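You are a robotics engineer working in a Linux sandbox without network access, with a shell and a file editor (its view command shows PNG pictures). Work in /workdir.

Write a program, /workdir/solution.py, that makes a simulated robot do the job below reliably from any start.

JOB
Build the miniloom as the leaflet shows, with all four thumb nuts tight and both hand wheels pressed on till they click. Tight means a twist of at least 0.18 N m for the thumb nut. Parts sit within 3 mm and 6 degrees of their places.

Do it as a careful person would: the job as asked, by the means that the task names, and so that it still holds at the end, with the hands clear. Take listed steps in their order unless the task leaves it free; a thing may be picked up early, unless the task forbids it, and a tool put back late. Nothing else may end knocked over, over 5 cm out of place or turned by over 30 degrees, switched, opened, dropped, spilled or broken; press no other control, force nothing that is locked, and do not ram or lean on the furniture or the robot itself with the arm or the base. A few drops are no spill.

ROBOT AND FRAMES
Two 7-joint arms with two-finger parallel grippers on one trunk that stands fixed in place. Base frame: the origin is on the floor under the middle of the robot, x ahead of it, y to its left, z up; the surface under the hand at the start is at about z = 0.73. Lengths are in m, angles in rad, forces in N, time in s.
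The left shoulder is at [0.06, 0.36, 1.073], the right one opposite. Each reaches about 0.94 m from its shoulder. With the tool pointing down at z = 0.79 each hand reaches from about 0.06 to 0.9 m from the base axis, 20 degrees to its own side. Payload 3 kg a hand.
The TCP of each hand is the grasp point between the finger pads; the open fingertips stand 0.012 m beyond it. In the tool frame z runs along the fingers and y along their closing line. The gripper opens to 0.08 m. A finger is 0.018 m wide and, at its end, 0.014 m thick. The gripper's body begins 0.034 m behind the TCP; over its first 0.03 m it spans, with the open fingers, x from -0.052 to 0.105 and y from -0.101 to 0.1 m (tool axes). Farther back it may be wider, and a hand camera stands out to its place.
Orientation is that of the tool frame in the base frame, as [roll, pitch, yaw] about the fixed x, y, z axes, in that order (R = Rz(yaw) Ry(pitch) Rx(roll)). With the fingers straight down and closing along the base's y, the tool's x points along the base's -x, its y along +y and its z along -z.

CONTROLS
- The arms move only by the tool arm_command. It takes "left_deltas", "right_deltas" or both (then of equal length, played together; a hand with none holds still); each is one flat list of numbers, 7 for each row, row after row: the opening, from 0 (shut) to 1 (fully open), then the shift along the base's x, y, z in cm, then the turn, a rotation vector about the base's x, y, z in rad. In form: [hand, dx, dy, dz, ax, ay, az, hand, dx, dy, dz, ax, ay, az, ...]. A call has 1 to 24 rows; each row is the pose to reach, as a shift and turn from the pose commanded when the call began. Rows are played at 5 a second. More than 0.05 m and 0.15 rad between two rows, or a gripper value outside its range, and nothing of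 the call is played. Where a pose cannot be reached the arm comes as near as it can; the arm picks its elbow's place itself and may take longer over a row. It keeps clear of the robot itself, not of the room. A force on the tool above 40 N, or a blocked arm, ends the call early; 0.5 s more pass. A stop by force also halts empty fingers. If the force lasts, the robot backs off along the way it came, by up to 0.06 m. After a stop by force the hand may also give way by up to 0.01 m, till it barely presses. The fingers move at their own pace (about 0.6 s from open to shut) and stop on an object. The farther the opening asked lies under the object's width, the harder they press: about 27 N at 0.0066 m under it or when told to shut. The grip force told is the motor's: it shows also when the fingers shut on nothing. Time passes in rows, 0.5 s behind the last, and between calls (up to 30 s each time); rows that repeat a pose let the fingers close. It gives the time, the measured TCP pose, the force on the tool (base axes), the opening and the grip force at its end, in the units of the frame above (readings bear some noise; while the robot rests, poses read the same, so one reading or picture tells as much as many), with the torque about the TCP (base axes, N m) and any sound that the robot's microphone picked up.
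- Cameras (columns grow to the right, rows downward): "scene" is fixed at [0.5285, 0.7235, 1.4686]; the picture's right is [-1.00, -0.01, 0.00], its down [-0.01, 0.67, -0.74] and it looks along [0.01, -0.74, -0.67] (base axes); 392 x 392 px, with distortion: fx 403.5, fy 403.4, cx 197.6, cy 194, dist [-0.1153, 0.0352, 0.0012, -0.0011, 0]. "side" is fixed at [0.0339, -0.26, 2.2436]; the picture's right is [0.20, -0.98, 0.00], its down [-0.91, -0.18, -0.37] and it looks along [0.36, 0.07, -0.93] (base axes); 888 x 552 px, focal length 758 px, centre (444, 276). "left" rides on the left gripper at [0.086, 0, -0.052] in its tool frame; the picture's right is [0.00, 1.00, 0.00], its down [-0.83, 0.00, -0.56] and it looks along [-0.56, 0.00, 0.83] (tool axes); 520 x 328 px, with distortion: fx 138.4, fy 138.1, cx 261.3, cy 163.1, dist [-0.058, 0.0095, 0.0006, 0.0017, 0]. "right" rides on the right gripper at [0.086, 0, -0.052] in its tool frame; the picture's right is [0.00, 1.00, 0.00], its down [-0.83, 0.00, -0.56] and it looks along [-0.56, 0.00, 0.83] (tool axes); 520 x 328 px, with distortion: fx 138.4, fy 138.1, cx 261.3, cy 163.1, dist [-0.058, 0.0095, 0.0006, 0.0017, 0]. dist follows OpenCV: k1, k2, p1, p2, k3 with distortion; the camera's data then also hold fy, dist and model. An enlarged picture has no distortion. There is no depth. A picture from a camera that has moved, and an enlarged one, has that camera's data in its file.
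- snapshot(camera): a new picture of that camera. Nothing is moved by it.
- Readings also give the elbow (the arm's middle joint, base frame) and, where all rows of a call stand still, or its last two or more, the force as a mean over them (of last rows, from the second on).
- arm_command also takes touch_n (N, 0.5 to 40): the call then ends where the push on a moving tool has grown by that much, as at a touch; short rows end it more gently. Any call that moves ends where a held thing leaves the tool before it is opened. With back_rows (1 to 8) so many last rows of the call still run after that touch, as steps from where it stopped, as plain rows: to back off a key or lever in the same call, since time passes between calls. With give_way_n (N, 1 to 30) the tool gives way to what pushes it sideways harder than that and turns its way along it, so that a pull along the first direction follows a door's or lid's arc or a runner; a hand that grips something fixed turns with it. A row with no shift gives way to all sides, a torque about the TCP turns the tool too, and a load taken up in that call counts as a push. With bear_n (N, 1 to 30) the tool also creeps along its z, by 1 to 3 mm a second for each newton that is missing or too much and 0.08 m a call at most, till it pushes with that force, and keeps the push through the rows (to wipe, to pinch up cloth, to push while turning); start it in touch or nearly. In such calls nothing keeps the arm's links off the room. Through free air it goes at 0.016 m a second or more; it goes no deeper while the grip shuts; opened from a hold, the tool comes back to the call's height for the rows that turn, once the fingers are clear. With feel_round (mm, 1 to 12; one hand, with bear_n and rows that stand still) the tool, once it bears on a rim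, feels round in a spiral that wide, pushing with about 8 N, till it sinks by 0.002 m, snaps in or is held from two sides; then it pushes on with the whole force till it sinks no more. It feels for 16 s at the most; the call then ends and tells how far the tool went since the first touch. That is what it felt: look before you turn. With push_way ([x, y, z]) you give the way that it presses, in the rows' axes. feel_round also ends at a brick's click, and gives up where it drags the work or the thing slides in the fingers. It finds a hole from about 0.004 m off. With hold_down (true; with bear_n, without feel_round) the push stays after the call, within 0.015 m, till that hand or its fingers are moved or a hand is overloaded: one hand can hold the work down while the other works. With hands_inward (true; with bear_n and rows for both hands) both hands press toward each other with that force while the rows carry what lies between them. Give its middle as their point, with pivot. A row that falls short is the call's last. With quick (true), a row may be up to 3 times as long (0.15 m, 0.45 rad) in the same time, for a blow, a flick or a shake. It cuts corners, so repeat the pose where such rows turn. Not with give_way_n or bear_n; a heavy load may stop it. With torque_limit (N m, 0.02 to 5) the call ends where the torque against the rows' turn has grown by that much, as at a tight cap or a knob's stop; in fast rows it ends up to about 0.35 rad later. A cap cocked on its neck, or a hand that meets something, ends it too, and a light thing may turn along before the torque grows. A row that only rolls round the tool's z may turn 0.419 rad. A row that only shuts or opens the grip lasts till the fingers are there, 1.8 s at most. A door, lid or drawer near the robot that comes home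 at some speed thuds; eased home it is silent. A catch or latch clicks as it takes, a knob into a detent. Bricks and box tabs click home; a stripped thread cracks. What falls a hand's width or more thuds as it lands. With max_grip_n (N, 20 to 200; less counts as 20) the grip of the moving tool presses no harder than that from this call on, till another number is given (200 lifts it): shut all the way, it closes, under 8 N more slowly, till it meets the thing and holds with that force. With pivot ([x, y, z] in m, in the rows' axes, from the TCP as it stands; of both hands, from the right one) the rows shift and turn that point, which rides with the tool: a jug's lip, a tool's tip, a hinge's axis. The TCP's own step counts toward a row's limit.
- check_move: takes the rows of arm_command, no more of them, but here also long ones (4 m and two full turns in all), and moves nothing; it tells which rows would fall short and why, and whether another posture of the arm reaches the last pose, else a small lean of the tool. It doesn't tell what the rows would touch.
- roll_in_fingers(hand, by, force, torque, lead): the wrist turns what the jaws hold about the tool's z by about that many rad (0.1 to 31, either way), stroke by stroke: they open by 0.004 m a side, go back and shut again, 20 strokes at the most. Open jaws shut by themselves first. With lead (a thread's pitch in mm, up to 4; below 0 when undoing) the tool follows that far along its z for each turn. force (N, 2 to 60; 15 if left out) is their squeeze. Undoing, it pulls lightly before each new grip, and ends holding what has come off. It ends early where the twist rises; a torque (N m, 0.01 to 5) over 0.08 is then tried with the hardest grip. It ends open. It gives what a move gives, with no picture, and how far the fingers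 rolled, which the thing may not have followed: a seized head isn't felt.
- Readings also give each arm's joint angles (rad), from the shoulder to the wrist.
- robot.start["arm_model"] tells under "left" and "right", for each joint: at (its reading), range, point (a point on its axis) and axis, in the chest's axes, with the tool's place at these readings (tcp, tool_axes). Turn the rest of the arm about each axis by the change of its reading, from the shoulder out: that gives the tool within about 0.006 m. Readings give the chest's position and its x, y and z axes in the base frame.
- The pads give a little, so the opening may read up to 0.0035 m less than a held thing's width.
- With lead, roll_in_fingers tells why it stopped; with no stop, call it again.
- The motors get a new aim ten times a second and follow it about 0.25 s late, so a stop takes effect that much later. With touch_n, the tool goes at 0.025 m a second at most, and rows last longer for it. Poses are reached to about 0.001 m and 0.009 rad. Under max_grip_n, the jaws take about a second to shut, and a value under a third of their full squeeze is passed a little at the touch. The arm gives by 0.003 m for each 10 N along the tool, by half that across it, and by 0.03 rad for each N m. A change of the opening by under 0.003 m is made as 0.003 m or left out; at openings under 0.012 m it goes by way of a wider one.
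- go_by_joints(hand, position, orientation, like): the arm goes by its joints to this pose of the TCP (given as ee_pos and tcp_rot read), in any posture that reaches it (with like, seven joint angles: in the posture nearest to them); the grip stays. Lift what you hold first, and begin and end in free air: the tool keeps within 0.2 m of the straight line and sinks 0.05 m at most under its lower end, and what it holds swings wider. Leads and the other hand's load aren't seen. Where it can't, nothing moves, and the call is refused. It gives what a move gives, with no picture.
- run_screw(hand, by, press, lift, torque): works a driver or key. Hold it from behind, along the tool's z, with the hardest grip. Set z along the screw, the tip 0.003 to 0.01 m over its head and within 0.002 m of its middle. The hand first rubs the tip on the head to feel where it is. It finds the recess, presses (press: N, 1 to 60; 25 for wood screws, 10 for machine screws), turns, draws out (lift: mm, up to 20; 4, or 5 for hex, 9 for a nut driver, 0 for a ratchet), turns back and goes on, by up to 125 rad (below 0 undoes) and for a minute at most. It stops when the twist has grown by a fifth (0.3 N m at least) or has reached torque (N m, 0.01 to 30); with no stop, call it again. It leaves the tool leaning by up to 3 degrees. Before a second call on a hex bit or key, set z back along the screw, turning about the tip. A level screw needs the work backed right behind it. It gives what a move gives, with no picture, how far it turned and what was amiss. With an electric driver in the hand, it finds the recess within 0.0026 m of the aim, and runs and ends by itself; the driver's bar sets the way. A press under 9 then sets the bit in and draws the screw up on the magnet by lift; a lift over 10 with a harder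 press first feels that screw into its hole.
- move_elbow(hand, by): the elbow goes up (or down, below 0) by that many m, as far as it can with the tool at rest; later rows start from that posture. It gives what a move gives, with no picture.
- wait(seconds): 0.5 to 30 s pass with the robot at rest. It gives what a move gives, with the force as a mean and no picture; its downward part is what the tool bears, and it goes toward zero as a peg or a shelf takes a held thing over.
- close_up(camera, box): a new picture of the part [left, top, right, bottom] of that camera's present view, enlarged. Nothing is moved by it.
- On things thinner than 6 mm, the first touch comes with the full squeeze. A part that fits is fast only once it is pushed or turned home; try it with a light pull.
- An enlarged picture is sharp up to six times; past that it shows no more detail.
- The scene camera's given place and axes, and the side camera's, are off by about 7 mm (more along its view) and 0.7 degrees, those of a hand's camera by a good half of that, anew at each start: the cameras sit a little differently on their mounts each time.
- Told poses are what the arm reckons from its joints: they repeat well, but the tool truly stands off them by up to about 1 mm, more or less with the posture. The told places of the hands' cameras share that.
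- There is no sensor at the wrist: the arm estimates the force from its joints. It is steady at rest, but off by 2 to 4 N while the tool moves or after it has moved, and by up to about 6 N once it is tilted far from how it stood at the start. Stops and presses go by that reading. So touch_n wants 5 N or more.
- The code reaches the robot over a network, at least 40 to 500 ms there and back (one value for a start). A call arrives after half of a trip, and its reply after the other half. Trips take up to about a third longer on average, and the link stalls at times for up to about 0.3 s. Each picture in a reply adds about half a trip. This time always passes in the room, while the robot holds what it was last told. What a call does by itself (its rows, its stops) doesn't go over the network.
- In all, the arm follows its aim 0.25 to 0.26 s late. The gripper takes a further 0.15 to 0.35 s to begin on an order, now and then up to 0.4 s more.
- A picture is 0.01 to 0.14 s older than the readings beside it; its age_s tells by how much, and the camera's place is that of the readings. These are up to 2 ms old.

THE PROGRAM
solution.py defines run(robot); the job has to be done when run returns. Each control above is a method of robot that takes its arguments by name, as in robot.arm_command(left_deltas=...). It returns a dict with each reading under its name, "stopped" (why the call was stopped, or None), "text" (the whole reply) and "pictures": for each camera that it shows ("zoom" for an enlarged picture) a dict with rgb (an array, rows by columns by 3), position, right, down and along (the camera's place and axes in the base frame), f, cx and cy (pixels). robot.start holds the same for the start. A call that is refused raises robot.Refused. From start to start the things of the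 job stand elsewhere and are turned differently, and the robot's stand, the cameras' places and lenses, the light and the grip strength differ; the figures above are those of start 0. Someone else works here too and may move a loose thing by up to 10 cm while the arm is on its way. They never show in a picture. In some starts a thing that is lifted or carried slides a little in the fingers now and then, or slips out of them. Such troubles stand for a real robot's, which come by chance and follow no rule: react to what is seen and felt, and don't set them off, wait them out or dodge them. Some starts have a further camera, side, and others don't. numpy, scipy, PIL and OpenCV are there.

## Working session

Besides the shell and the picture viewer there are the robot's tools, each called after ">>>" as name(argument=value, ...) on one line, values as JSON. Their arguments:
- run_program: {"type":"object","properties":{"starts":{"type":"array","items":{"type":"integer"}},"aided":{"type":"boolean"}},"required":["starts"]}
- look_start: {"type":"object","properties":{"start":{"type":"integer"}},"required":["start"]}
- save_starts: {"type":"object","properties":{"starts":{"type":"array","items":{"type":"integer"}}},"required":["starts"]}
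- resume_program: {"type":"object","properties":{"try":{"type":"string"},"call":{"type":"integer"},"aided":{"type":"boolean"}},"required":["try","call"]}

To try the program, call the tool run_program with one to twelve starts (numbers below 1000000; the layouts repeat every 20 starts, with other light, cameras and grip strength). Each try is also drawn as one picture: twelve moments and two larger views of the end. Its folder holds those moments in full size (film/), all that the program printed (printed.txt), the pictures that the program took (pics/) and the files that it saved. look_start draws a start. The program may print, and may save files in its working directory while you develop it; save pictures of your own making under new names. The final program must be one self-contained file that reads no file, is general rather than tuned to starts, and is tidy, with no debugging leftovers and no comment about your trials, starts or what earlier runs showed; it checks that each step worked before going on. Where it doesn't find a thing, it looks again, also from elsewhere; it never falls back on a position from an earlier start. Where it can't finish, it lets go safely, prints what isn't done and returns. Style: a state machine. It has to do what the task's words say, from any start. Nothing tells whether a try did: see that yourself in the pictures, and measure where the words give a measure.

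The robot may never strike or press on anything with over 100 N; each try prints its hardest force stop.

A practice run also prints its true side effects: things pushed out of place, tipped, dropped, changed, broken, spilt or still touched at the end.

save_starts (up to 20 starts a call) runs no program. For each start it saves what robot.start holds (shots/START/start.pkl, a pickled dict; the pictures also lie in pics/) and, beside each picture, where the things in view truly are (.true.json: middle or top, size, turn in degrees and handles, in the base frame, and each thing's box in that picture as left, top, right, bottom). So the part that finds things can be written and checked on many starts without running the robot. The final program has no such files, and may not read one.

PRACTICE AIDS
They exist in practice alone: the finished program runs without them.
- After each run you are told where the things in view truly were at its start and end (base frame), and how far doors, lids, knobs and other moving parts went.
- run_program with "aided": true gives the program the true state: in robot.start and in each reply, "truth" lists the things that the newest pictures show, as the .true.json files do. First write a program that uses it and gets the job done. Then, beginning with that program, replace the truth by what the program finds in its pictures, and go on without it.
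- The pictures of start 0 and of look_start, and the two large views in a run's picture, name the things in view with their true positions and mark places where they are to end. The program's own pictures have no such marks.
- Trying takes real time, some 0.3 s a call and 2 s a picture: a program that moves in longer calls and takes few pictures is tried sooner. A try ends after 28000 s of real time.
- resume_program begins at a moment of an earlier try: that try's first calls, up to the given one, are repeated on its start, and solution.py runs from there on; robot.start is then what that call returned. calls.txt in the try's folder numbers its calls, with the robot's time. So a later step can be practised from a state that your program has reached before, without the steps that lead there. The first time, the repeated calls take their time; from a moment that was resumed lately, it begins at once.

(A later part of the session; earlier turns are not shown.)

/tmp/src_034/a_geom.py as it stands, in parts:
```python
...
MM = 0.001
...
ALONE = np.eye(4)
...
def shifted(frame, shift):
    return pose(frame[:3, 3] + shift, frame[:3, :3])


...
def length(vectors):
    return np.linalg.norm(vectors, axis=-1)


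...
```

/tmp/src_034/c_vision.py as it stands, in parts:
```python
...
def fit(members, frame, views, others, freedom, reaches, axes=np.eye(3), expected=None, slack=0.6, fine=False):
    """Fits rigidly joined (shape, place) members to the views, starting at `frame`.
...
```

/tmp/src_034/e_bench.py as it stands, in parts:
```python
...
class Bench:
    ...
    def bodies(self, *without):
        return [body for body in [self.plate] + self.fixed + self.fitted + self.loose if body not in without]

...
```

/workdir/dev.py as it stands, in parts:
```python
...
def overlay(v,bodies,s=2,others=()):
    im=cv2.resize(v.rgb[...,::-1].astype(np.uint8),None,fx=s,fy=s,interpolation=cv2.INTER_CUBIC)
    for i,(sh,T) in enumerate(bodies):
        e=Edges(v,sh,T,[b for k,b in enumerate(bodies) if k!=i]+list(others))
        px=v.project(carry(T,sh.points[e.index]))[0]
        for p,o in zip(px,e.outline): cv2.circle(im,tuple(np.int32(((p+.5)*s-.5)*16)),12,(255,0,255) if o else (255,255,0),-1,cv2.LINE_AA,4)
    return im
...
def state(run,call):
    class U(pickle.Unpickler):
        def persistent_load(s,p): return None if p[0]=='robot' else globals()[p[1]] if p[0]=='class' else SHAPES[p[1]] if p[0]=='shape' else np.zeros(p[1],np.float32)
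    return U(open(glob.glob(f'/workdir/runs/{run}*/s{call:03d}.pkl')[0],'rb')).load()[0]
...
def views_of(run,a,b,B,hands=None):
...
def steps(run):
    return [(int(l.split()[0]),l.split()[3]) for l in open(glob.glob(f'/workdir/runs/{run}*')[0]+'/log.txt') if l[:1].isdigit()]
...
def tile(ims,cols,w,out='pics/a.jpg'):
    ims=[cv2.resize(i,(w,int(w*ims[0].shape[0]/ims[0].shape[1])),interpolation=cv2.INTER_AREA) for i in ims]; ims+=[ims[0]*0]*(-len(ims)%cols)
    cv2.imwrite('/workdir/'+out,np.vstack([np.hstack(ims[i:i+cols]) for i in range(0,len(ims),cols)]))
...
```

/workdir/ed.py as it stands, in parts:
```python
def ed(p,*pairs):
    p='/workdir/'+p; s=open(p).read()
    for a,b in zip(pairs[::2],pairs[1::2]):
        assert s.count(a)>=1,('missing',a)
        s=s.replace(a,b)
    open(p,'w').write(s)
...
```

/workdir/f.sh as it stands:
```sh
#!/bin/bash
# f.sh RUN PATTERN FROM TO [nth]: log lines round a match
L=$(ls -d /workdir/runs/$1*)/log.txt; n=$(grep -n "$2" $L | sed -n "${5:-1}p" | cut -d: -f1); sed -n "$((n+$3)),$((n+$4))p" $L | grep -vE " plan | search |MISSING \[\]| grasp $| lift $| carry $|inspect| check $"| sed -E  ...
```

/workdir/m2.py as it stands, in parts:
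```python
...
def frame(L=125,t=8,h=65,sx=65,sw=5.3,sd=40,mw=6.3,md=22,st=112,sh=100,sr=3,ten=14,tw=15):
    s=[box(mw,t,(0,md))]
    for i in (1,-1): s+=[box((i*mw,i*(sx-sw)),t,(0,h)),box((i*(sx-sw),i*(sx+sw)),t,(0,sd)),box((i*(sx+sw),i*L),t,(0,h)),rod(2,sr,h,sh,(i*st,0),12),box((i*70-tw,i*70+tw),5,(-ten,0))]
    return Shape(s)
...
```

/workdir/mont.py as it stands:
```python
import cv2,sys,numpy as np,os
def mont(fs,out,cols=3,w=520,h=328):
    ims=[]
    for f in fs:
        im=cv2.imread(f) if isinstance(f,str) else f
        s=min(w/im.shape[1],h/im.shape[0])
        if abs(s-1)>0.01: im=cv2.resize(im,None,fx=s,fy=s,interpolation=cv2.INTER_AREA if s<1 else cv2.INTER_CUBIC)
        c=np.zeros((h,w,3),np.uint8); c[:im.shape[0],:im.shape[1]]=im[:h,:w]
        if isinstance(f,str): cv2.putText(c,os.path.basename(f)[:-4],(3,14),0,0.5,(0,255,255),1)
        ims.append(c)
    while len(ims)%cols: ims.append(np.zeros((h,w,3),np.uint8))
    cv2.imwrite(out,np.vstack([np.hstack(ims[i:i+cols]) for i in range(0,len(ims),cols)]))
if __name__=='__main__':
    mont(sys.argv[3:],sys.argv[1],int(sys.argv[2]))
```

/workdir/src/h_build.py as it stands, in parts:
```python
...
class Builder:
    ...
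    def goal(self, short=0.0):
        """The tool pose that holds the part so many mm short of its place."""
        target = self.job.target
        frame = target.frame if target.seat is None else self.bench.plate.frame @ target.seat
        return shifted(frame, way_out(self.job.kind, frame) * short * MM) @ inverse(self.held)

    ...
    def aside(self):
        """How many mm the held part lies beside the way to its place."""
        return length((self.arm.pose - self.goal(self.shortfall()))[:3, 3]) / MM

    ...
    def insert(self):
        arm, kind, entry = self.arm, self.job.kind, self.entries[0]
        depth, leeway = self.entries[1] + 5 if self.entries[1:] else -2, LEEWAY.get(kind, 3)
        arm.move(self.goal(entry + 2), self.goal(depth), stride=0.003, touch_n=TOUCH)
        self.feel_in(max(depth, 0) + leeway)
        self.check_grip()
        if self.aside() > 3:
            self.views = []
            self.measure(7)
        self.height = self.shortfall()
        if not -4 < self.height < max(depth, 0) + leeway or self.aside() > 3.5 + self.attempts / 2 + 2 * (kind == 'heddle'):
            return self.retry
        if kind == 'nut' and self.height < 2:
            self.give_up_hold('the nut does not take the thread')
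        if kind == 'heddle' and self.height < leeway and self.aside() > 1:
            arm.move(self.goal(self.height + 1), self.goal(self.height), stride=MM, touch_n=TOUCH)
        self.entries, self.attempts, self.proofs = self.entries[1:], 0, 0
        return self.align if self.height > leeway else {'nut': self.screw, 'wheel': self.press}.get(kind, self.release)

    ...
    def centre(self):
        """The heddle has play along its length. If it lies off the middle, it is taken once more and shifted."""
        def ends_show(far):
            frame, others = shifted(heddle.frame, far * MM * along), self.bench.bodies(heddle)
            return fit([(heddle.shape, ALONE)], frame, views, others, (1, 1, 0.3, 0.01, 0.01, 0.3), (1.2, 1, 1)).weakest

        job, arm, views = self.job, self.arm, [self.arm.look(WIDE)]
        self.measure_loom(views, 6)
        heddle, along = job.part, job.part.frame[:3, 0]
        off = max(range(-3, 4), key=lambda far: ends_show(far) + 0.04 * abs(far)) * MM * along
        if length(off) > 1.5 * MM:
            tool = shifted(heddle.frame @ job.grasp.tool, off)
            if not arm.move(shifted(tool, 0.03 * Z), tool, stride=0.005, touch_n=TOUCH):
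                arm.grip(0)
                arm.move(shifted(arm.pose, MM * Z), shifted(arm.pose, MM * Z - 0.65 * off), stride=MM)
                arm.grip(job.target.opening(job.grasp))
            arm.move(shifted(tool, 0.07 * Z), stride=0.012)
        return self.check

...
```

```bash
cd /workdir; cp -r src /tmp/src_036; for n in 183 134; do tail -22 runs/036_start$n/log.txt | sed -E 's/, / /g; s/the force on the tool changed by as much.*/touch/' | cut -c1-130; done; cat > /tmp/hc.py <<'E'
from dev import *
T={163:1,183:3,140:1,129:1,130:-1,132:-1,133:1,134:-2,135:-1,136:1,137:1,138:-1}
ims=[]
for n in T:
    run='036_start%d'%n
    S=steps(run); c=S[-1][0]; B=state(run,c); h=B.bench.fitted[-1]
    r=[a for a,n in S if n=='release'][-1]; B0=state(run,r)
    along=h.frame[:3,0]*np.sign(h.frame[1,0])
    tool_off=(B0.arm.pose-B0.goal())[:3,3]@along/MM
    out=[]
    for v in views_of(run,r,c,B)[:2]:
        out.append(' '.join('%.2f'%fit([(h.shape,ALONE)],shifted(h.frame,d*MM*along),[v],B.bench.bodies(h),(1,1,0.3,.01,.01,.3),(1.2,1,1)).weakest for d in range(-3,4)).replace('0.','.'))
        if n==183: ims.append(overlay(v,[tuple(h)],2,B.bench.bodies(h))[100:600,320:720])
    print(n,'true',T[n],'calls',c-r,'tool %.1f'%tool_off,' | '.join(out))
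tile(ims,2,500)
E
python3 /tmp/hc.py
```

```text
   stop: stopped in row 3 (right hand): touch
      at [1.0 -2.4 19.4]
812 t1802 r2845 insert short 19.4 err [1.0 -2.4 0.0 -6.4 1.2 3.2] F [0.3 -3.2 -0.2] w 7.3 q [1.0 0.2 -0.1 2.3 0.0 0.6 -0.7]
   stop: stopped in row 3 (right hand): touch
      at [1.2 -2.7 18.9]
   stop: stopped in row 3 (right hand): it sank and bears again or is held from two sides; the commanded pose is now t
   feel: the right tool went since the first touch: [0.0002 -0.0035 -0.0103] | stopped in row 3 (right hand): it sank and bears ag
      at [1.4 -5.9 7.2]
   stop: stopped in row 3 (right hand): it sank and bears again or is held from two sides; the commanded pose is now t
   feel: the right tool went since the first touch: [-0.0018 0.0027 -0.0055] | stopped in row 3 (right hand): it sank and bears ag
      at [-0.1 -3.0 1.7]
816 t1817 r2926 release short 3.1 err [0.3 0.3 0.0 9.6 3.3 4.2] F [-0.7 1.8 2.0] w 7.3
818 t1823 r2934 centre 
   loom [0.9 0.85] 493 [-1.8 1.4 -0.3 -1.4 1.9 3.0]
824 t1837 r2958 check 
   loom [0.93 0.89] 498 [-1.9 1.4 -0.3 -1.5 1.0 1.9]
   locate block [0.85 0.99 0.48] [-0.2 0.2 -0.0 -0.0 -0.0 2.9]
   locate block [0.69 0.98 0.04] [0.1 0.1 -0.0 0.0 -0.0 -6.1]
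   locate heddle [0.66 0.87 0.75] [-0.4 1.5 0.0 -0.0 0.0 0.1]
825 t1837 r2959 unbend 
825 t1837 r2959 plan 
825 t1837 r2959 finish 
   loom [0.87 0.84] 372 [4.4 8.9 -0.3 0.7 -0.1 -62.3]
780 t1552 r2640 align short 104.2 err [-0.7 -0.1 0.0 3.8 1.6 7.9] F [2.1 -0.4 -0.7] w 7.3
   held [0.94 0.71] 92 [-0.2 0.0 -0.1 -0.1 1.6 0.8]
   loom [0.89 0.88] 873 [4.6 9.2 -0.6 1.6 -1.0 -62.8]
783 t1557 r2645 insert short 80.6 err [0.1 0.0 0.0 1.4 4.7 5.7] F [0.8 1.4 -0.3] w 7.3 q [0.1 0.2 0.4 2.1 -0.1 0.8 -1.0]
785 t1563 r2650 align short 18.7 err [-0.1 -0.4 0.0 2.8 -4.6 -2.4] F [1.8 0.8 -2.1] w 7.3
   held [1.0 0.73] 91 [-0.1 0.2 -0.2 -0.1 1.5 1.1]
   loom [0.91 0.9] 1342 [4.4 9.3 -0.6 2.9 0.1 -62.1]
788 t1567 r2661 insert short 16.8 err [-0.2 0.6 0.0 -4.0 -5.2 3.8] F [1.3 2.1 -0.4] w 7.3 q [0.1 0.3 0.3 2.2 -0.2 0.7 -0.9]
   stop: stopped in row 10 (right hand): touch
      at [0.4 -0.7 2.0]
789 t1570 r2670 release short 2.0 err [0.4 -0.7 0.0 -1.8 -3.3 -5.2] F [1.6 -0.3 0.8] w 7.3
791 t1574 r2675 centre 
   loom [0.9 0.89] 525 [4.2 9.3 -0.7 1.4 -0.2 -61.8]
797 t1587 r2695 check 
   loom [0.9 0.86] 516 [4.2 9.3 -0.7 1.7 -1.1 -62.1]
   locate block [0.72 0.95 0.25] [-0.2 -0.0 -0.0 0.0 -0.0 -7.8]
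   locate block [0.58 0.65 0.47] [0.3 0.2 0.0 -0.0 -0.0 6.6]
   locate heddle [0.68 0.87 0.81] [0.1 -2.0 0.0 -0.0 0.0 -9.0]
798 t1587 r2697 unbend 
798 t1587 r2697 plan 
798 t1587 r2697 finish 
163 true 1 calls 4 tool -0.4 .13 .13 .24 .35 .55 .31 .27 | .12 .13 .30 .41 .57 .30 .26
183 true 3 calls 9 tool 0.3 .14 .08 .15 .18 .06 .13 .14 | .13 .14 .13 .14 .15 .18 .43
140 true 1 calls 4 tool 0.6 .16 .05 .10 .63 .67 .20 .12 | .16 .05 .08 .62 .67 .26 .13
129 true 1 calls 4 tool 0.2 .13 .17 .28 .86 .91 .45 .36 | .13 .21 .19 .89 .92 .45 .37
130 true -1 calls 9 tool 0.8 .14 .30 .35 .81 .83 .85 .40 | .61 .65 .30 .63 .58 .05 .35
132 true -1 calls 9 tool 0.5 .14 .13 .13 .21 .33 .74 .91 | .16 .32 .46 .57 .28 .29 .30
133 true 1 calls 9 tool 0.3 .22 .44 .25 .90 .87 .61 .75 | .14 .13 .38 .54 .78 .35 .32
134 true -2 calls 9 tool -0.6 .11 .12 .21 .35 .32 .33 .32 | .17 .17 .31 .28 .24 .24 .27
135 true -1 calls 4 tool -0.4 .17 .17 .57 .69 .77 .29 .28 | .17 .17 .51 .66 .73 .29 .28
136 true 1 calls 4 tool 0.4 .09 .13 .08 .69 .78 .54 .42 | .12 .13 .08 .69 .79 .58 .42
137 true 1 calls 4 tool 0.1 .16 .18 .19 .31 .38 .10 .12 | .08 .16 .22 .33 .40 .10 .12
138 true -1 calls 9 tool 0.2 .15 .18 .20 .19 .36 .42 .57 | .43 .73 .77 .38 .43 .18 .34
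```

View /workdir/pics/a.jpg

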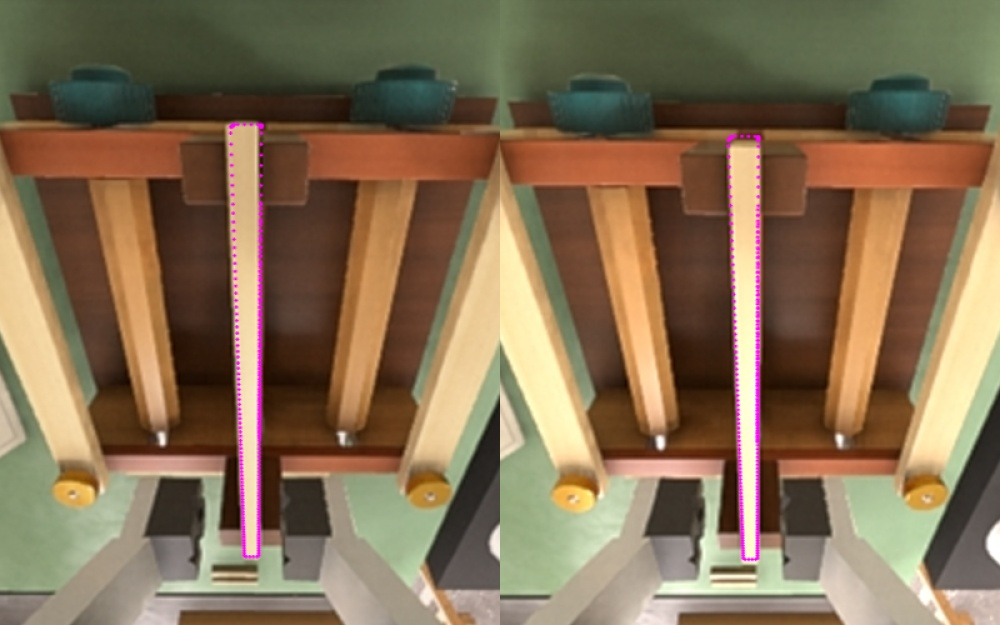

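```bash
cd /workdir && python3 - <<'E'
from ed import *
ed('src/h_build.py',"""        off = max(range(-3, 4), key=lambda far: ends_show(far) + 0.04 * abs(far)) * MM * along
        if length(off) > 1.5 * MM:
            tool =""","""        far = max((-3, -2, 2, 3), key=ends_show)
        if ends_show(far) > max(0.35, *map(ends_show, (-1, 0, 1))) + 0.15:
            off = far * MM * along
            tool =""","MM * Z - 0.65 * off","MM * Z - 0.55 * off","If it lies off the middle, it is taken","If it clearly lies off the middle, it is taken")
E
W=140 ./f.sh 036_start132 " withdraw" -62 22 1
```

```text
   loom [0.81 0.73] 498 [-1.6 -0 0.3 -1.5 0.3 9]
683 t1300 unbend 
683 t1300 approach == right wheel mid -6 pitch -30 cost 1.2 from [-155 -393 11] to [-66 -108 46] 
   locate wheel [0.78 0.79 0.91] [0.9 1.6 0 -0 -0 26.4]
693 t1315 sight short 302.5 err [-91.3 -0.9 -35.8 2.9 -1.6 -1] F [-1.1 -0.4 0.8] w 40.8
   held [0.98 0.96] 100 [-1.2 0.4 -0.7 -0.1 1.7 0]
   loom [0.82 0.58] 252 [-4.1 -2 0.7 -0.5 -0.8 19.2]
696 t1319 brace short 32.0 err [0.6 0 1.1 -8.8 3.9 -10.6] F [-1.6 -1 1.1] w 40.8
701 t1336 align short 32.0 err [0.6 0 1.1 -8.8 3.9 -10.6] F [-1.6 -1 1.1] w 40.8
   held [0.98 0.97] 100 [0.1 -0.1 0.2 0 3 -0.1]
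   loom [0.86 0.64] 265 [-4 -2.2 0.4 0.1 -1.2 19.3]
704 t1339 insert short 15.7 err [0.8 0 -0.1 0.6 0.8 -3.7] F [-2.1 -1.1 -0.9] w 40.8 q [0.1 0.3 0.1 2.5 1.2 0.5 -2.4]
   stop: stopped in row 8 (right hand): touch
      at [0.2 -5.4 0.5]
   stop: stopped in row 3 (right hand): it sank and bears again or is held from two sides; the commanded pose is now t
   feel: the right tool went since the first touch: [0.0011 0.011 -0.0008] | stopped in row 3 (right hand): it sank and bears again or is he
      at [1.2 5.7 -0.1]
706 t1345 retry short -5.7 err [1.3 0 -0.1 -3.4 1.6 -5.2] F [-1.4 -2.6 -1.5] w 40.8
   held [0.98 0.96] 100 [-0.1 0 0.1 0 3.6 -0]
   loom [0.89 0.68] 258 [-4.9 -2.6 0.3 -0 -1.4 17.7]
708 t1347 align short 22.2 err [2.8 0 -0.2 -6.8 1.6 -1.6] F [-0.6 -0.4 -0.7] w 40.8
   held [0.98 0.96] 100 [0.2 -0.1 0.1 0.1 3.4 0.2]
   loom [0.7 0.56] 419 [-4.8 -2.4 0.3 -0 -2.2 15.4]
711 t1350 insert short 15.0 err [-0.4 -0 0.1 -1.3 0.9 0.5] F [-0.9 -0.6 0.5] w 40.8 q [0.1 0.3 0.1 2.5 1.2 0.5 -2.5]
   stop: stopped in row 8 (right hand): touch
      at [0.4 -5.1 -0.1]
   stop: stopped in row 3 (right hand): it sank and bears again or is held from two sides; the commanded pose is now t
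   feel: the right tool went since the first touch: [0.0011 0.0111 -0.0006] | stopped in row 3 (right hand): it sank and bears again or is h
      at [2.1 6 -0.8]
713 t1357 retry short -6.0 err [2.1 0 -0.8 -3.3 -1.7 -7] F [-1.4 -2.5 0] w 40.8
   held [0.98 0.97] 100 [-0.4 0.1 -0.3 -0 3.2 -0]
   loom [0.88 0.66] 255 [-5.2 -2.7 0.4 -0.2 -0.9 12.8]
715 t1359 align short 22.6 err [3 0 -0.7 -6.3 -3 -4.4] F [-1.2 -0.2 -1.4] w 40.8
   held [0.95 0.92] 100 [0.1 -0.2 -0 0.1 2.8 0.2]
   loom [0.68 0.55] 415 [-5.1 -2.6 0.4 -0.1 -1.6 12.5]
718 t1362 insert short 15.8 err [-0.1 -0 0.1 8.7 2.4 3.2] F [-1.2 -0.5 0.7] w 40.8 q [0.1 0.3 0.1 2.5 1.2 0.5 -2.5]
   stop: stopped in row 9 (right hand): touch
      at [0.4 -4.4 0.1]
   stop: stopped in row 3 (right hand): it sank and bears again or is held from two sides; the commanded pose is now t
   feel: the right tool went since the first touch: [0.0019 0.0109 -0.0008] | stopped in row 3 (right hand): it sank and bears again or is h
      at [2.7 6.8 -0.4]
720 t1369 retry short -6.8 err [2.8 0 -0.4 -7.3 3.1 -7.3] F [-1.1 -0.4 -0.2] w 40.8
   held [0.99 0.97] 100 [-0.2 0.3 -0 -0 2.2 -0]
   loom [0.87 0.67] 255 [-5.5 -2 0.2 -0 -0.7 9.2]
722 t1371 align short 23.6 err [3.9 0 -0.5 -9.5 2.1 -3.9] F [-1.5 -0.7 -0.7] w 40.8
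   held [0.98 0.96] 100 [0.3 0.2 0.2 0 -0.8 0.1]
   loom [0.67 0.55] 413 [-5.5 -2 0.3 -0.1 -1.4 7.7]
725 t1375 insert short 15.4 err [-0 -0 -0 -0.7 2.1 -1] F [-0.4 -0.7 -0.4] w 40.8 q [0.1 0.3 0.2 2.5 1.2 0.5 -2.5]
   stop: stopped in row 9 (right hand): touch
      at [0.8 -4.8 -0.4]
   stop: stopped in row 3 (right hand): it sank and bears again or is held from two sides; the commanded pose is now t
   feel: the right tool went since the first touch: [0.0033 0.0109 0.0002] | stopped in row 3 (right hand): it sank and bears again or is he
      at [4 6.5 -0]
   held [0.98 0.97] 100 [0.1 -0.3 -0.4 0 -0.5 -0]
   loom [0.84 0.72] 259 [-2.3 0.4 0.4 -0.6 -3.4 12]
728 t1383 retry short -4.0 err [0.7 0 0.1 -2.6 3.9 -10.4] F [-2.1 -1.9 1.1] w 40.8
728 t1383 recover  q [0.1 0.3 0.2 2.5 1.2 0.5 -2.4]
728 t1383 withdraw 
   loom [0.85 0.74] 273 [-2.4 0.4 0.4 -0.6 -3.5 11]
733 t1394 sight short 23.0 err [0.5 0 -0.2 -3.6 4 -9.3] F [-2.6 0.7 -0.5] w 40.8
   held [0.99 0.97] 100 [0.1 -0 0.4 0 3.2 0]
   loom [0.79 0.75] 249 [-2.2 0.4 0.4 -0.4 -2.2 22.9]
736 t1398 brace short 33.9 err [-2.4 -0.1 -0.9 -11 -5.2 -13.9] F [-0.8 -0.7 -0.1] w 40.8
741 t1415 align short 33.9 err [-2.4 -0.1 -0.9 -11 -5.2 -13.9] F [-0.8 -0.7 -0.1] w 40.8
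   held [0.98 0.97] 100 [-0.1 -0 0 0 2.6 -0]
   loom [0.75 0.71] 266 [-1.8 0.8 0.5 -0.6 -2.6 17.1]
744 t1418 insert short 15.4 err [0 0 0.5 -0.5 1.3 1.5] F [-0.3 -0.1 0.5] w 40.8 q [0.1 0.3 0.2 2.5 1.2 0.5 -2.5]
745 t1420 press short -2.1 err [-0.2 -0 -0.6 5.6 -0.3 -6.6] F [-2.8 -1.4 -0.7] w 40.8
   heard: heard: snap
754 t1432 release short -8.3 err [0.6 0 -0.2 0.6 -0.4 -7.6] F [-2 -0.4 -1.7] w 40.8
   loom [0.9 0.88] 422 [-1.1 4.9 -1.9 2.3 -0.8 9.7]
759 t1439 unbend 
759 t1439 approach == right wheel mid -6 pitch -30 cost 1.6 from [-158 378 11] to [65 -102 44] 
   locate wheel [0.81 0.82 0.9] [3 2.2 0.1 -0 -0 11.6]
```

```bash
cd /workdir && python3 - <<'E'
from ed import *
ed('src/h_build.py',"""        if not -4 < self.height < max(depth, 0) + leeway or self.aside() > 3.5 + self.attempts / 2 + 2 * (kind == 'heddle'):
            return self.retry
""","""        astray = self.aside() > 3.5 + self.attempts / 2 + 2 * (kind == 'heddle')
        if astray or not -4 - 5 * (kind == 'wheel') < self.height < max(depth, 0) + leeway:
            return self.retry
""")
E
./build.sh; cat lint.py; python3 lint.py; cat src/a_geom.py src/b_kit.py
```

```text
import ast,builtins,sys,re
s=open('solution.py').read(); t=ast.parse(s)
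bound={n.id for n in ast.walk(t) if isinstance(n,ast.Name) and not isinstance(n.ctx,ast.Load)}|{n.name for n in ast.walk(t) if isinstance(n,(ast.FunctionDef,ast.ClassDef,ast.ExceptHandler))}|{n.arg for n in ast.walk(t) if isinstance(n,ast.arg)}|{(n.asname or n.name) for n in ast.walk(t) if isinstance(n,ast.alias)}
used={n.id for n in ast.walk(t) if isinstance(n,ast.Name) and isinstance(n.ctx,ast.Load)}; attrs={n.attr for n in ast.walk(t) if isinstance(n,ast.Attribute) and isinstance(n.ctx,ast.Load)}
st={n.attr for n in ast.walk(t) if isinstance(n,ast.Attribute) and isinstance(n.ctx,ast.Store)}
print('undefined',used-bound-set(dir(builtins)),'unused',(bound|st)-used-attrs-{None,'_','run','__init__','__iter__'})
print('self?',{n.attr for n in ast.walk(t) if isinstance(n,ast.Attribute) and isinstance(n.value,ast.Name) and n.value.id in('self','arm','job','bench','part','giver','taker')}-st-bound,'long',[i+1 for i,l in enumerate(s.split('\n')) if len(l)>125], len(s.split('\n')))
undefined set() unused set()
self? set() long [1055, 1111, 1793, 1800] 2245
import contextlib
import copy
import functools
import itertools

import cv2
import numpy as np
from scipy import ndimage
from scipy.spatial.transform import Rotation

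MM = 0.001
X, Y, Z = np.eye(3)
ALONE = np.eye(4)


# ---------------------------------------------------------------- poses

def turn(vector):
    return Rotation.from_rotvec(vector).as_matrix()


def turn_of(matrix):
    return Rotation.from_matrix(matrix).as_rotvec()


def pose(position=(0, 0, 0), rotation=None):
    result = np.eye(4)
    result[:3, 3] = position
    if rotation is not None:
        result[:3, :3] = rotation
    return result


def inverse(frame):
    return pose(-frame[:3, :3].T @ frame[:3, 3], frame[:3, :3].T)


def carry(frame, points):
    return np.asarray(points, float) @ frame[:3, :3].T + frame[:3, 3]


def shifted(frame, shift):
    return pose(frame[:3, 3] + shift, frame[:3, :3])


def nudged(frame, step):
    """The frame shifted by step[:3] and turned by step[3:] about its own origin."""
    return pose(frame[:3, 3] + step[:3], turn(step[3:]) @ frame[:3, :3])


def step_between(first, second):
    return np.r_[second[:3, 3] - first[:3, 3], turn_of(second[:3, :3] @ first[:3, :3].T)]


def length(vectors):
    return np.linalg.norm(vectors, axis=-1)


def unit(vectors):
    return vectors / np.maximum(length(vectors), 1e-12)[..., None]


def wrap(angle):
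    return (angle + np.pi) % (2 * np.pi) - np.pi


# ---------------------------------------------------------------- shapes

class Prism:
    """A convex outline (mm, anticlockwise) drawn out along a coordinate axis."""

    def __init__(self, outline, axis, low, high, smooth=False):
        outline = np.asarray(outline, float)
        self.smooth = smooth
        self.axis = np.eye(3)[axis]
        across = np.eye(3)[[(axis + 1) % 3, (axis + 2) % 3]]
        self.rings = [(outline @ across + level * self.axis) * MM for level in (low, high)]
        self.corners = np.vstack(self.rings)
        self.sides = unit(np.cross(np.roll(self.rings[0], -1, 0) - self.rings[0], self.axis))
        self.normals = np.vstack([self.sides, -self.axis, self.axis])
        self.offsets = (self.corners @ self.normals.T).max(0)

    def distance(self, points):
        """Height over the farthest face: below zero inside."""
        return (points @ self.normals.T - self.offsets).max(-1)

    def edges(self):
        """Start, end, the two faces' normals, and whether it shows only as an outline."""
        count = len(self.sides)
        for i, side in enumerate(self.sides):
            for ring, cap in zip(self.rings, (-self.axis, self.axis)):
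                yield ring[i], ring[(i + 1) % count], side, cap, False
            yield self.rings[0][i], self.rings[1][i], side, self.sides[i - 1], self.smooth

    def skin(self, spacing):
        """Points all over the surface."""
        def spread(first, second):
            return np.linspace(first, second, int(length(second - first).max() / spacing) + 2)

        ring = self.rings[0]
        rim = np.vstack([spread(a, b)[1:] for a, b in zip(ring, np.roll(ring, -1, 0))])
        grid = np.stack(np.meshgrid(*[np.arange(a, b + 1e-9, 1.5 * spacing)
                                      for a, b in zip(ring.min(0), ring.max(0))]), -1).reshape(-1, 3)
        cap, rise = grid[self.distance(grid) < 1e-6], self.rings[1][0] - ring[0]
        return np.vstack([spread(rim, rim + rise).reshape(-1, 3), cap, cap + rise])

    def meets(self, eye, rays, grow=0.0):
        """After how many of their lengths the rays from the eye meet the prism; infinite if they miss it."""
        rate = self.normals @ rays.T + 1e-12
        reached = (self.offsets + grow - self.normals @ eye)[:, None] / rate
        enter = np.where(rate < 0, reached, 0).max(0)
        return np.where(enter < np.where(rate > 0, reached, np.inf).min(0), enter, np.inf)


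def box(x, y, z):
    """A box from three spans (mm); a plain number stands for plus and minus that."""
    (x0, x1), (y0, y1), (z0, z1) = [(-s, s) if np.isscalar(s) else sorted(s) for s in (x, y, z)]
    return Prism([(x0, y0), (x1, y0), (x1, y1), (x0, y1)], 2, z0, z1)


def rod(axis, radius, low, high, centre=(0, 0), facets=24, smooth=True):
    angles = (np.arange(facets) + 0.5) * 2 * np.pi / facets
    outline = np.c_[np.cos(angles), np.sin(angles)] * radius + centre
    return Prism(outline, axis, low, high, smooth)


class Shape:
    """Prisms less holes, with points sampled along the edges that a camera can see."""

    def __init__(self, solids, holes=(), spacing=2.5):
        self.solids, self.holes = list(solids), list(holes)
        self.corners = np.vstack([solid.corners for solid in self.solids])
        self.skin = np.vstack([solid.skin(2 * spacing * MM) for solid in self.solids])
        rows = []
        for prism in self.solids + self.holes:
            is_hole = prism in self.holes
            for start, end, first, second, outline_only in prism.edges():
                if is_hole and abs(second @ prism.axis) < 0.5:
                    continue
                count = int(length(end - start) / (spacing * MM) + 1.137)
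                for share in (np.arange(count) + 0.5) / count:
                    rows.append(np.r_[start + share * (end - start), unit(end - start),
                                      -first if is_hole else first, second, outline_only, is_hole])
        rows = np.array(rows)
        points, first, second = rows[:, :3], rows[:, 6:9], rows[:, 9:12]
        probe = 0.3 * MM
        real = self.holds(points - probe * (first + second))
        for a, b in ((1, 1), (1, -0.5), (-0.5, 1)):
            real &= ~self.holds(points + probe * (a * first + b * second))
        rows = rows[real]
        self.points, self.tangents = rows[:, :3], rows[:, 3:6]
        self.outline_only, self.on_hole = rows[:, 12] > 0, rows[:, 13] > 0
        self.first = np.where(self.on_hole[:, None], rows[:, 9:12], rows[:, 6:9])
        self.second = rows[:, 9:12]

    def holds(self, points, depth=0.0):
        inside = self.distance(points) < -depth
        for hole in self.holes:
            inside &= hole.distance(points) > depth
        return inside

    def distance(self, points):
        return np.min([solid.distance(points) for solid in self.solids], 0)

    def hides(self, eye, points, grow):
        return np.any([solid.meets(eye, points - eye, grow) < 1 for solid in self.solids], 0)

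    def edges_seen_from(self, eye):
        """Indices of the edge points that face the eye, and which of them lie on the outline."""
        sight = unit(eye - self.points)
        first, second = (sight * self.first).sum(1), (sight * self.second).sum(1)
        outline = (first > 0) != (second > 0)
        crease = (np.minimum(first, second) > 0.2) & ~self.outline_only
        crease &= ((self.first * self.second).sum(1) < 0.5) | self.on_hole
        index = np.flatnonzero(outline | crease)
        index = index[~self.hides(eye, self.points[index], -0.3 * MM)]
        return index, (outline | self.on_hole)[index]


# ---------------------------------------------------------------- the kit (sizes in mm)
# A part's own x runs along it and its own z points up as it is fitted.
# The loom's frame has its origin in the middle of the base plate's top.

TABLE_Z = 0.73
PLATE = 20
BOTH = (1, -1)


def at(x, y, z, degrees=0):
    return pose(np.array([x, y, z]) * MM, turn(Z * np.radians(degrees)))


def side_frame_shape():
    solids = [box(6.5, 8, (0, 24))]
    for s in BOTH:
        solids += [box((s * 6.5, s * 59.5), 8, (0, 66)), box((s * 59.5, s * 70.5), 8, (0, 40.7)),
                   box((s * 70.5, s * 125), 8, (0, 66)), box((s * 55, s * 85), 5, (-13, 0)),
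                   rod(2, 3, 66, 101, (s * 108, 0), 12)]
    return Shape(solids)


BEAM_TIP = Shape([rod(0, 3.2, 99, 111, facets=12)], spacing=1.2)
SHAPES = {
    'base': Shape([box(130, 110, (-PLATE, 0))],
                  [box((s * 54.7, s * 85.3), (t * 84.7, t * 95.3), (-15, 0)) for s in BOTH for t in BOTH]),
    'frame': side_frame_shape(),
    'stretcher': Shape([box(98, 6, (-16, 0)), box(81.5, 3.2, (-30, -16))]),
    'beam': Shape([rod(0, 14.07, -79.7, 79.7, facets=8, smooth=False), rod(0, 5, -100, 99, facets=12), *BEAM_TIP.solids]),
    'keeper': Shape([box(125, 8, 5)], [rod(2, 3.6, -5, 5, (s * 108, 0), 16) for s in BOTH] + [box(10.4, 4.4, 5)]),
    'rail': Shape([box(105, 12, 6)], [rod(2, 3.8, -6, 6, (s * 90, 0), 16) for s in BOTH]),
    'nut': Shape([rod(2, 12.7, -2, 6), rod(2, 7, -6, -2, facets=16)], [rod(2, 3.3, -6, 6, facets=16)]),
    'wheel': Shape([rod(0, 21, -7, 7, facets=32), rod(0, 12.4, 7, 13)]),
    'block': Shape([box((s * 4.6, s * 18), 8, (0, 52)) for s in BOTH] + [box(4.6, 8, (0, 38)), box(10, 4, (-9, 0))]),
    'heddle': Shape([box(102, 4, (-18, 0)), box(79, 1, (-70, -18)), box(81, 4, (-82, -70))]),
    'frame rest': Shape([box(99.5, 15.3, (0, 17))], [box((s * 54.7, s * 85.3), 5.3, (2, 17)) for s in BOTH]),
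    'block rest': Shape([box(18, 12.3, (0, 13))], [box(10.5, 4.5, (2, 13))]),
    'wheel rest': Shape([box(15, 10, (0, 42))]),
    'stretcher rest': Shape([box(30, (s * 3.6, s * 15), (0, 14)) for s in BOTH]),
    'heddle rest': Shape([box(40, (s * 4.4, s * 12.4), (0, 16)) for s in BOTH]),
    'leaflet': Shape([Prism([(0, 0), (274, 115), (274, 120), (0, 120)], 1, -212, 212)], spacing=7),
    'tray': Shape([box(155, (0, 300), (0, 33))], spacing=6),
    'table': Shape([box((-222, 425), (-752, 462), (-10, 0))], spacing=100),
    'wall': Shape([box(500, 10, (0, 600))], spacing=10),
}

# The kit's rests, and the parts that may stand in them, round the base plate.
RESTS = [('stretcher rest', at(25, 403, -PLATE)), ('heddle rest', at(25, -403, -PLATE))]
RESTS += [('frame rest', at(25, s * 180, -PLATE)) for s in BOTH]
RESTS += [('block rest', at(-155, s * 184.7, -PLATE)) for s in BOTH]
RESTS += [('wheel rest', at(-155, y, -PLATE)) for y in (395, -375)]
SURROUNDINGS = [('tray', at(-15, 512, -PLATE)), ('leaflet', at(195, 725, -PLATE)), ('wall', at(0, -810, -PLATE))]
RESTING = [('heddle', at(25, -403, 64)), ('stretcher', at(25, 403, 12))]
RESTING += [('frame', at(25, s * 180, -3.5)) for s in BOTH]
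RESTING += [('wheel', at(-155, y, 11, -90)) for y in (378, -392)]

# The leaflet's steps, in order: the kind of part and its seats in the loom.
SEATS = {
    'frame': [at(0, s * 90, 0) for s in BOTH],
    'stretcher': [at(0, 0, 40, 90)],
    'beam': [at(s * 65, 0, 45.7, -90) for s in BOTH],
    'keeper': [at(0, s * 90, 71) for s in BOTH],
    'rail': [at(s * 108, 0, 82, 90) for s in BOTH],
    'nut': [at(s * 108, t * 90, 94) for s in BOTH for t in BOTH],
    'wheel': [at(s * 65, -107, 45.7, -90) for s in BOTH],
    'block': [at(0, s * 90, 76) for s in BOTH],
    'heddle': [at(0, 0, 132, 90)],
}

# How far short of its seat a part first meets the loom, and where it meets it again.
ENTRIES = {'frame': (13,), 'stretcher': (56,), 'beam': (34,), 'keeper': (35,), 'rail': (25,), 'nut': (13,),
           'wheel': (13,), 'block': (9,), 'heddle': (78, 14)}

# Colours as tints() gives them (red over green, green over blue, brightness), and their spreads.
COLOURS = {
    'table': ((0.00, 0.00, -0.01), (0.03, 0.05, 0.30)),
    'rest': ((0.30, 0.03, -0.10), (0.07, 0.12, 0.38)),
    'base': ((0.54, 0.09, -0.18), (0.07, 0.12, 0.30)),
    'frame': ((0.43, 0.27, 0.20), (0.08, 0.12, 0.30)),
    'stretcher': ((0.66, 0.16, 0.06), (0.10, 0.12, 0.35)),
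    'beam': ((0.42, 0.23, 0.28), (0.07, 0.12, 0.30)),
    'keeper': ((0.70, 0.19, -0.03), (0.09, 0.12, 0.30)),
    'rail': ((0.26, 0.01, 0.35), (0.07, 0.12, 0.30)),
    'nut': ((0.39, 0.69, 0.05), (0.11, 0.32, 0.30)),
    'wheel': ((-0.37, -0.15, -0.48), (0.15, 0.12, 0.34)),
    'block': ((0.44, 0.14, -0.48), (0.14, 0.12, 0.30)),
    'heddle': ((0.25, -0.04, 0.22), (0.07, 0.12, 0.30)),
    'glare': ((0.20, -0.22, 0.50), (0.07, 0.12, 0.20)),
    'other': ((0.25, -0.10, -0.30), (0.20, 0.30, 0.70)),
}

# ---------------------------------------------------------------- the hand (tool frame, mm)

DOWN = np.diag([-1.0, 1.0, -1.0])
FULL_OPENING = 0.08
PALM = Shape([Prism([(-34, -20), (-34, 20), (-95, 32), (-125, 32), (-125, -32), (-95, -32)], 1, -102, 102),
              box((-53, -20), 18, (-90, -47)),
              Prism([(-49, 91), (-75, 109), (-125, 25), (-90, 25), (-60, 70)], 1, -17, 17),
              rod(2, 62, -270, -125, facets=8)], spacing=7)
PALM_BODY = Shape(PALM.solids[:1], spacing=20)


@functools.lru_cache(maxsize=None)
def fingers(opening):
    """Both fingers at an opening in whole mm."""
    inner = opening / 2
    outline = [(inner, 12), (inner, -34), (inner + 27, -34), (inner + 27, -24), (inner + 14, 12)]
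    return Shape([Prism([(s * y, z) for y, z in outline[::s]], 0, -9.5, 9.5) for s in BOTH], spacing=6)
```

```bash
cd /workdir && wc -l src/* && awk 'length>125 {print FILENAME": "FNR": "length}' src/*.py && cat build.sh && sed -n 1,60p src/a_geom.py
```

```text
   177 src/a_geom.py
   110 src/b_kit.py
   195 src/c_vision.py
   158 src/d_arm.py
   129 src/e_bench.py
   450 src/f_plan.py
   342 src/g_find.py
   683 src/h_build.py
  2244 total
src/f_plan.py: 286: 131
src/f_plan.py: 342: 132
src/h_build.py: 232: 129
src/h_build.py: 239: 126
#!/bin/bash
cd /workdir; cat src/*.py "$@" > solution.py; python3 -m py_compile solution.py
import contextlib
import copy
import functools
import itertools

import cv2
import numpy as np
from scipy import ndimage
from scipy.spatial.transform import Rotation

MM = 0.001
X, Y, Z = np.eye(3)
ALONE = np.eye(4)


# ---------------------------------------------------------------- poses

def turn(vector):
    return Rotation.from_rotvec(vector).as_matrix()


def turn_of(matrix):
    return Rotation.from_matrix(matrix).as_rotvec()


def pose(position=(0, 0, 0), rotation=None):
    result = np.eye(4)
    result[:3, 3] = position
    if rotation is not None:
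        result[:3, :3] = rotation
    return result


def inverse(frame):
    return pose(-frame[:3, :3].T @ frame[:3, 3], frame[:3, :3].T)


def carry(frame, points):
    return np.asarray(points, float) @ frame[:3, :3].T + frame[:3, 3]


def shifted(frame, shift):
    return pose(frame[:3, 3] + shift, frame[:3, :3])


def nudged(frame, step):
    """The frame shifted by step[:3] and turned by step[3:] about its own origin."""
    return pose(frame[:3, 3] + step[:3], turn(step[3:]) @ frame[:3, :3])


def step_between(first, second):
    return np.r_[second[:3, 3] - first[:3, 3], turn_of(second[:3, :3] @ first[:3, :3].T)]


def length(vectors):
    return np.linalg.norm(vectors, axis=-1)


def unit(vectors):
    return vectors / np.maximum(length(vectors), 1e-12)[..., None]
```

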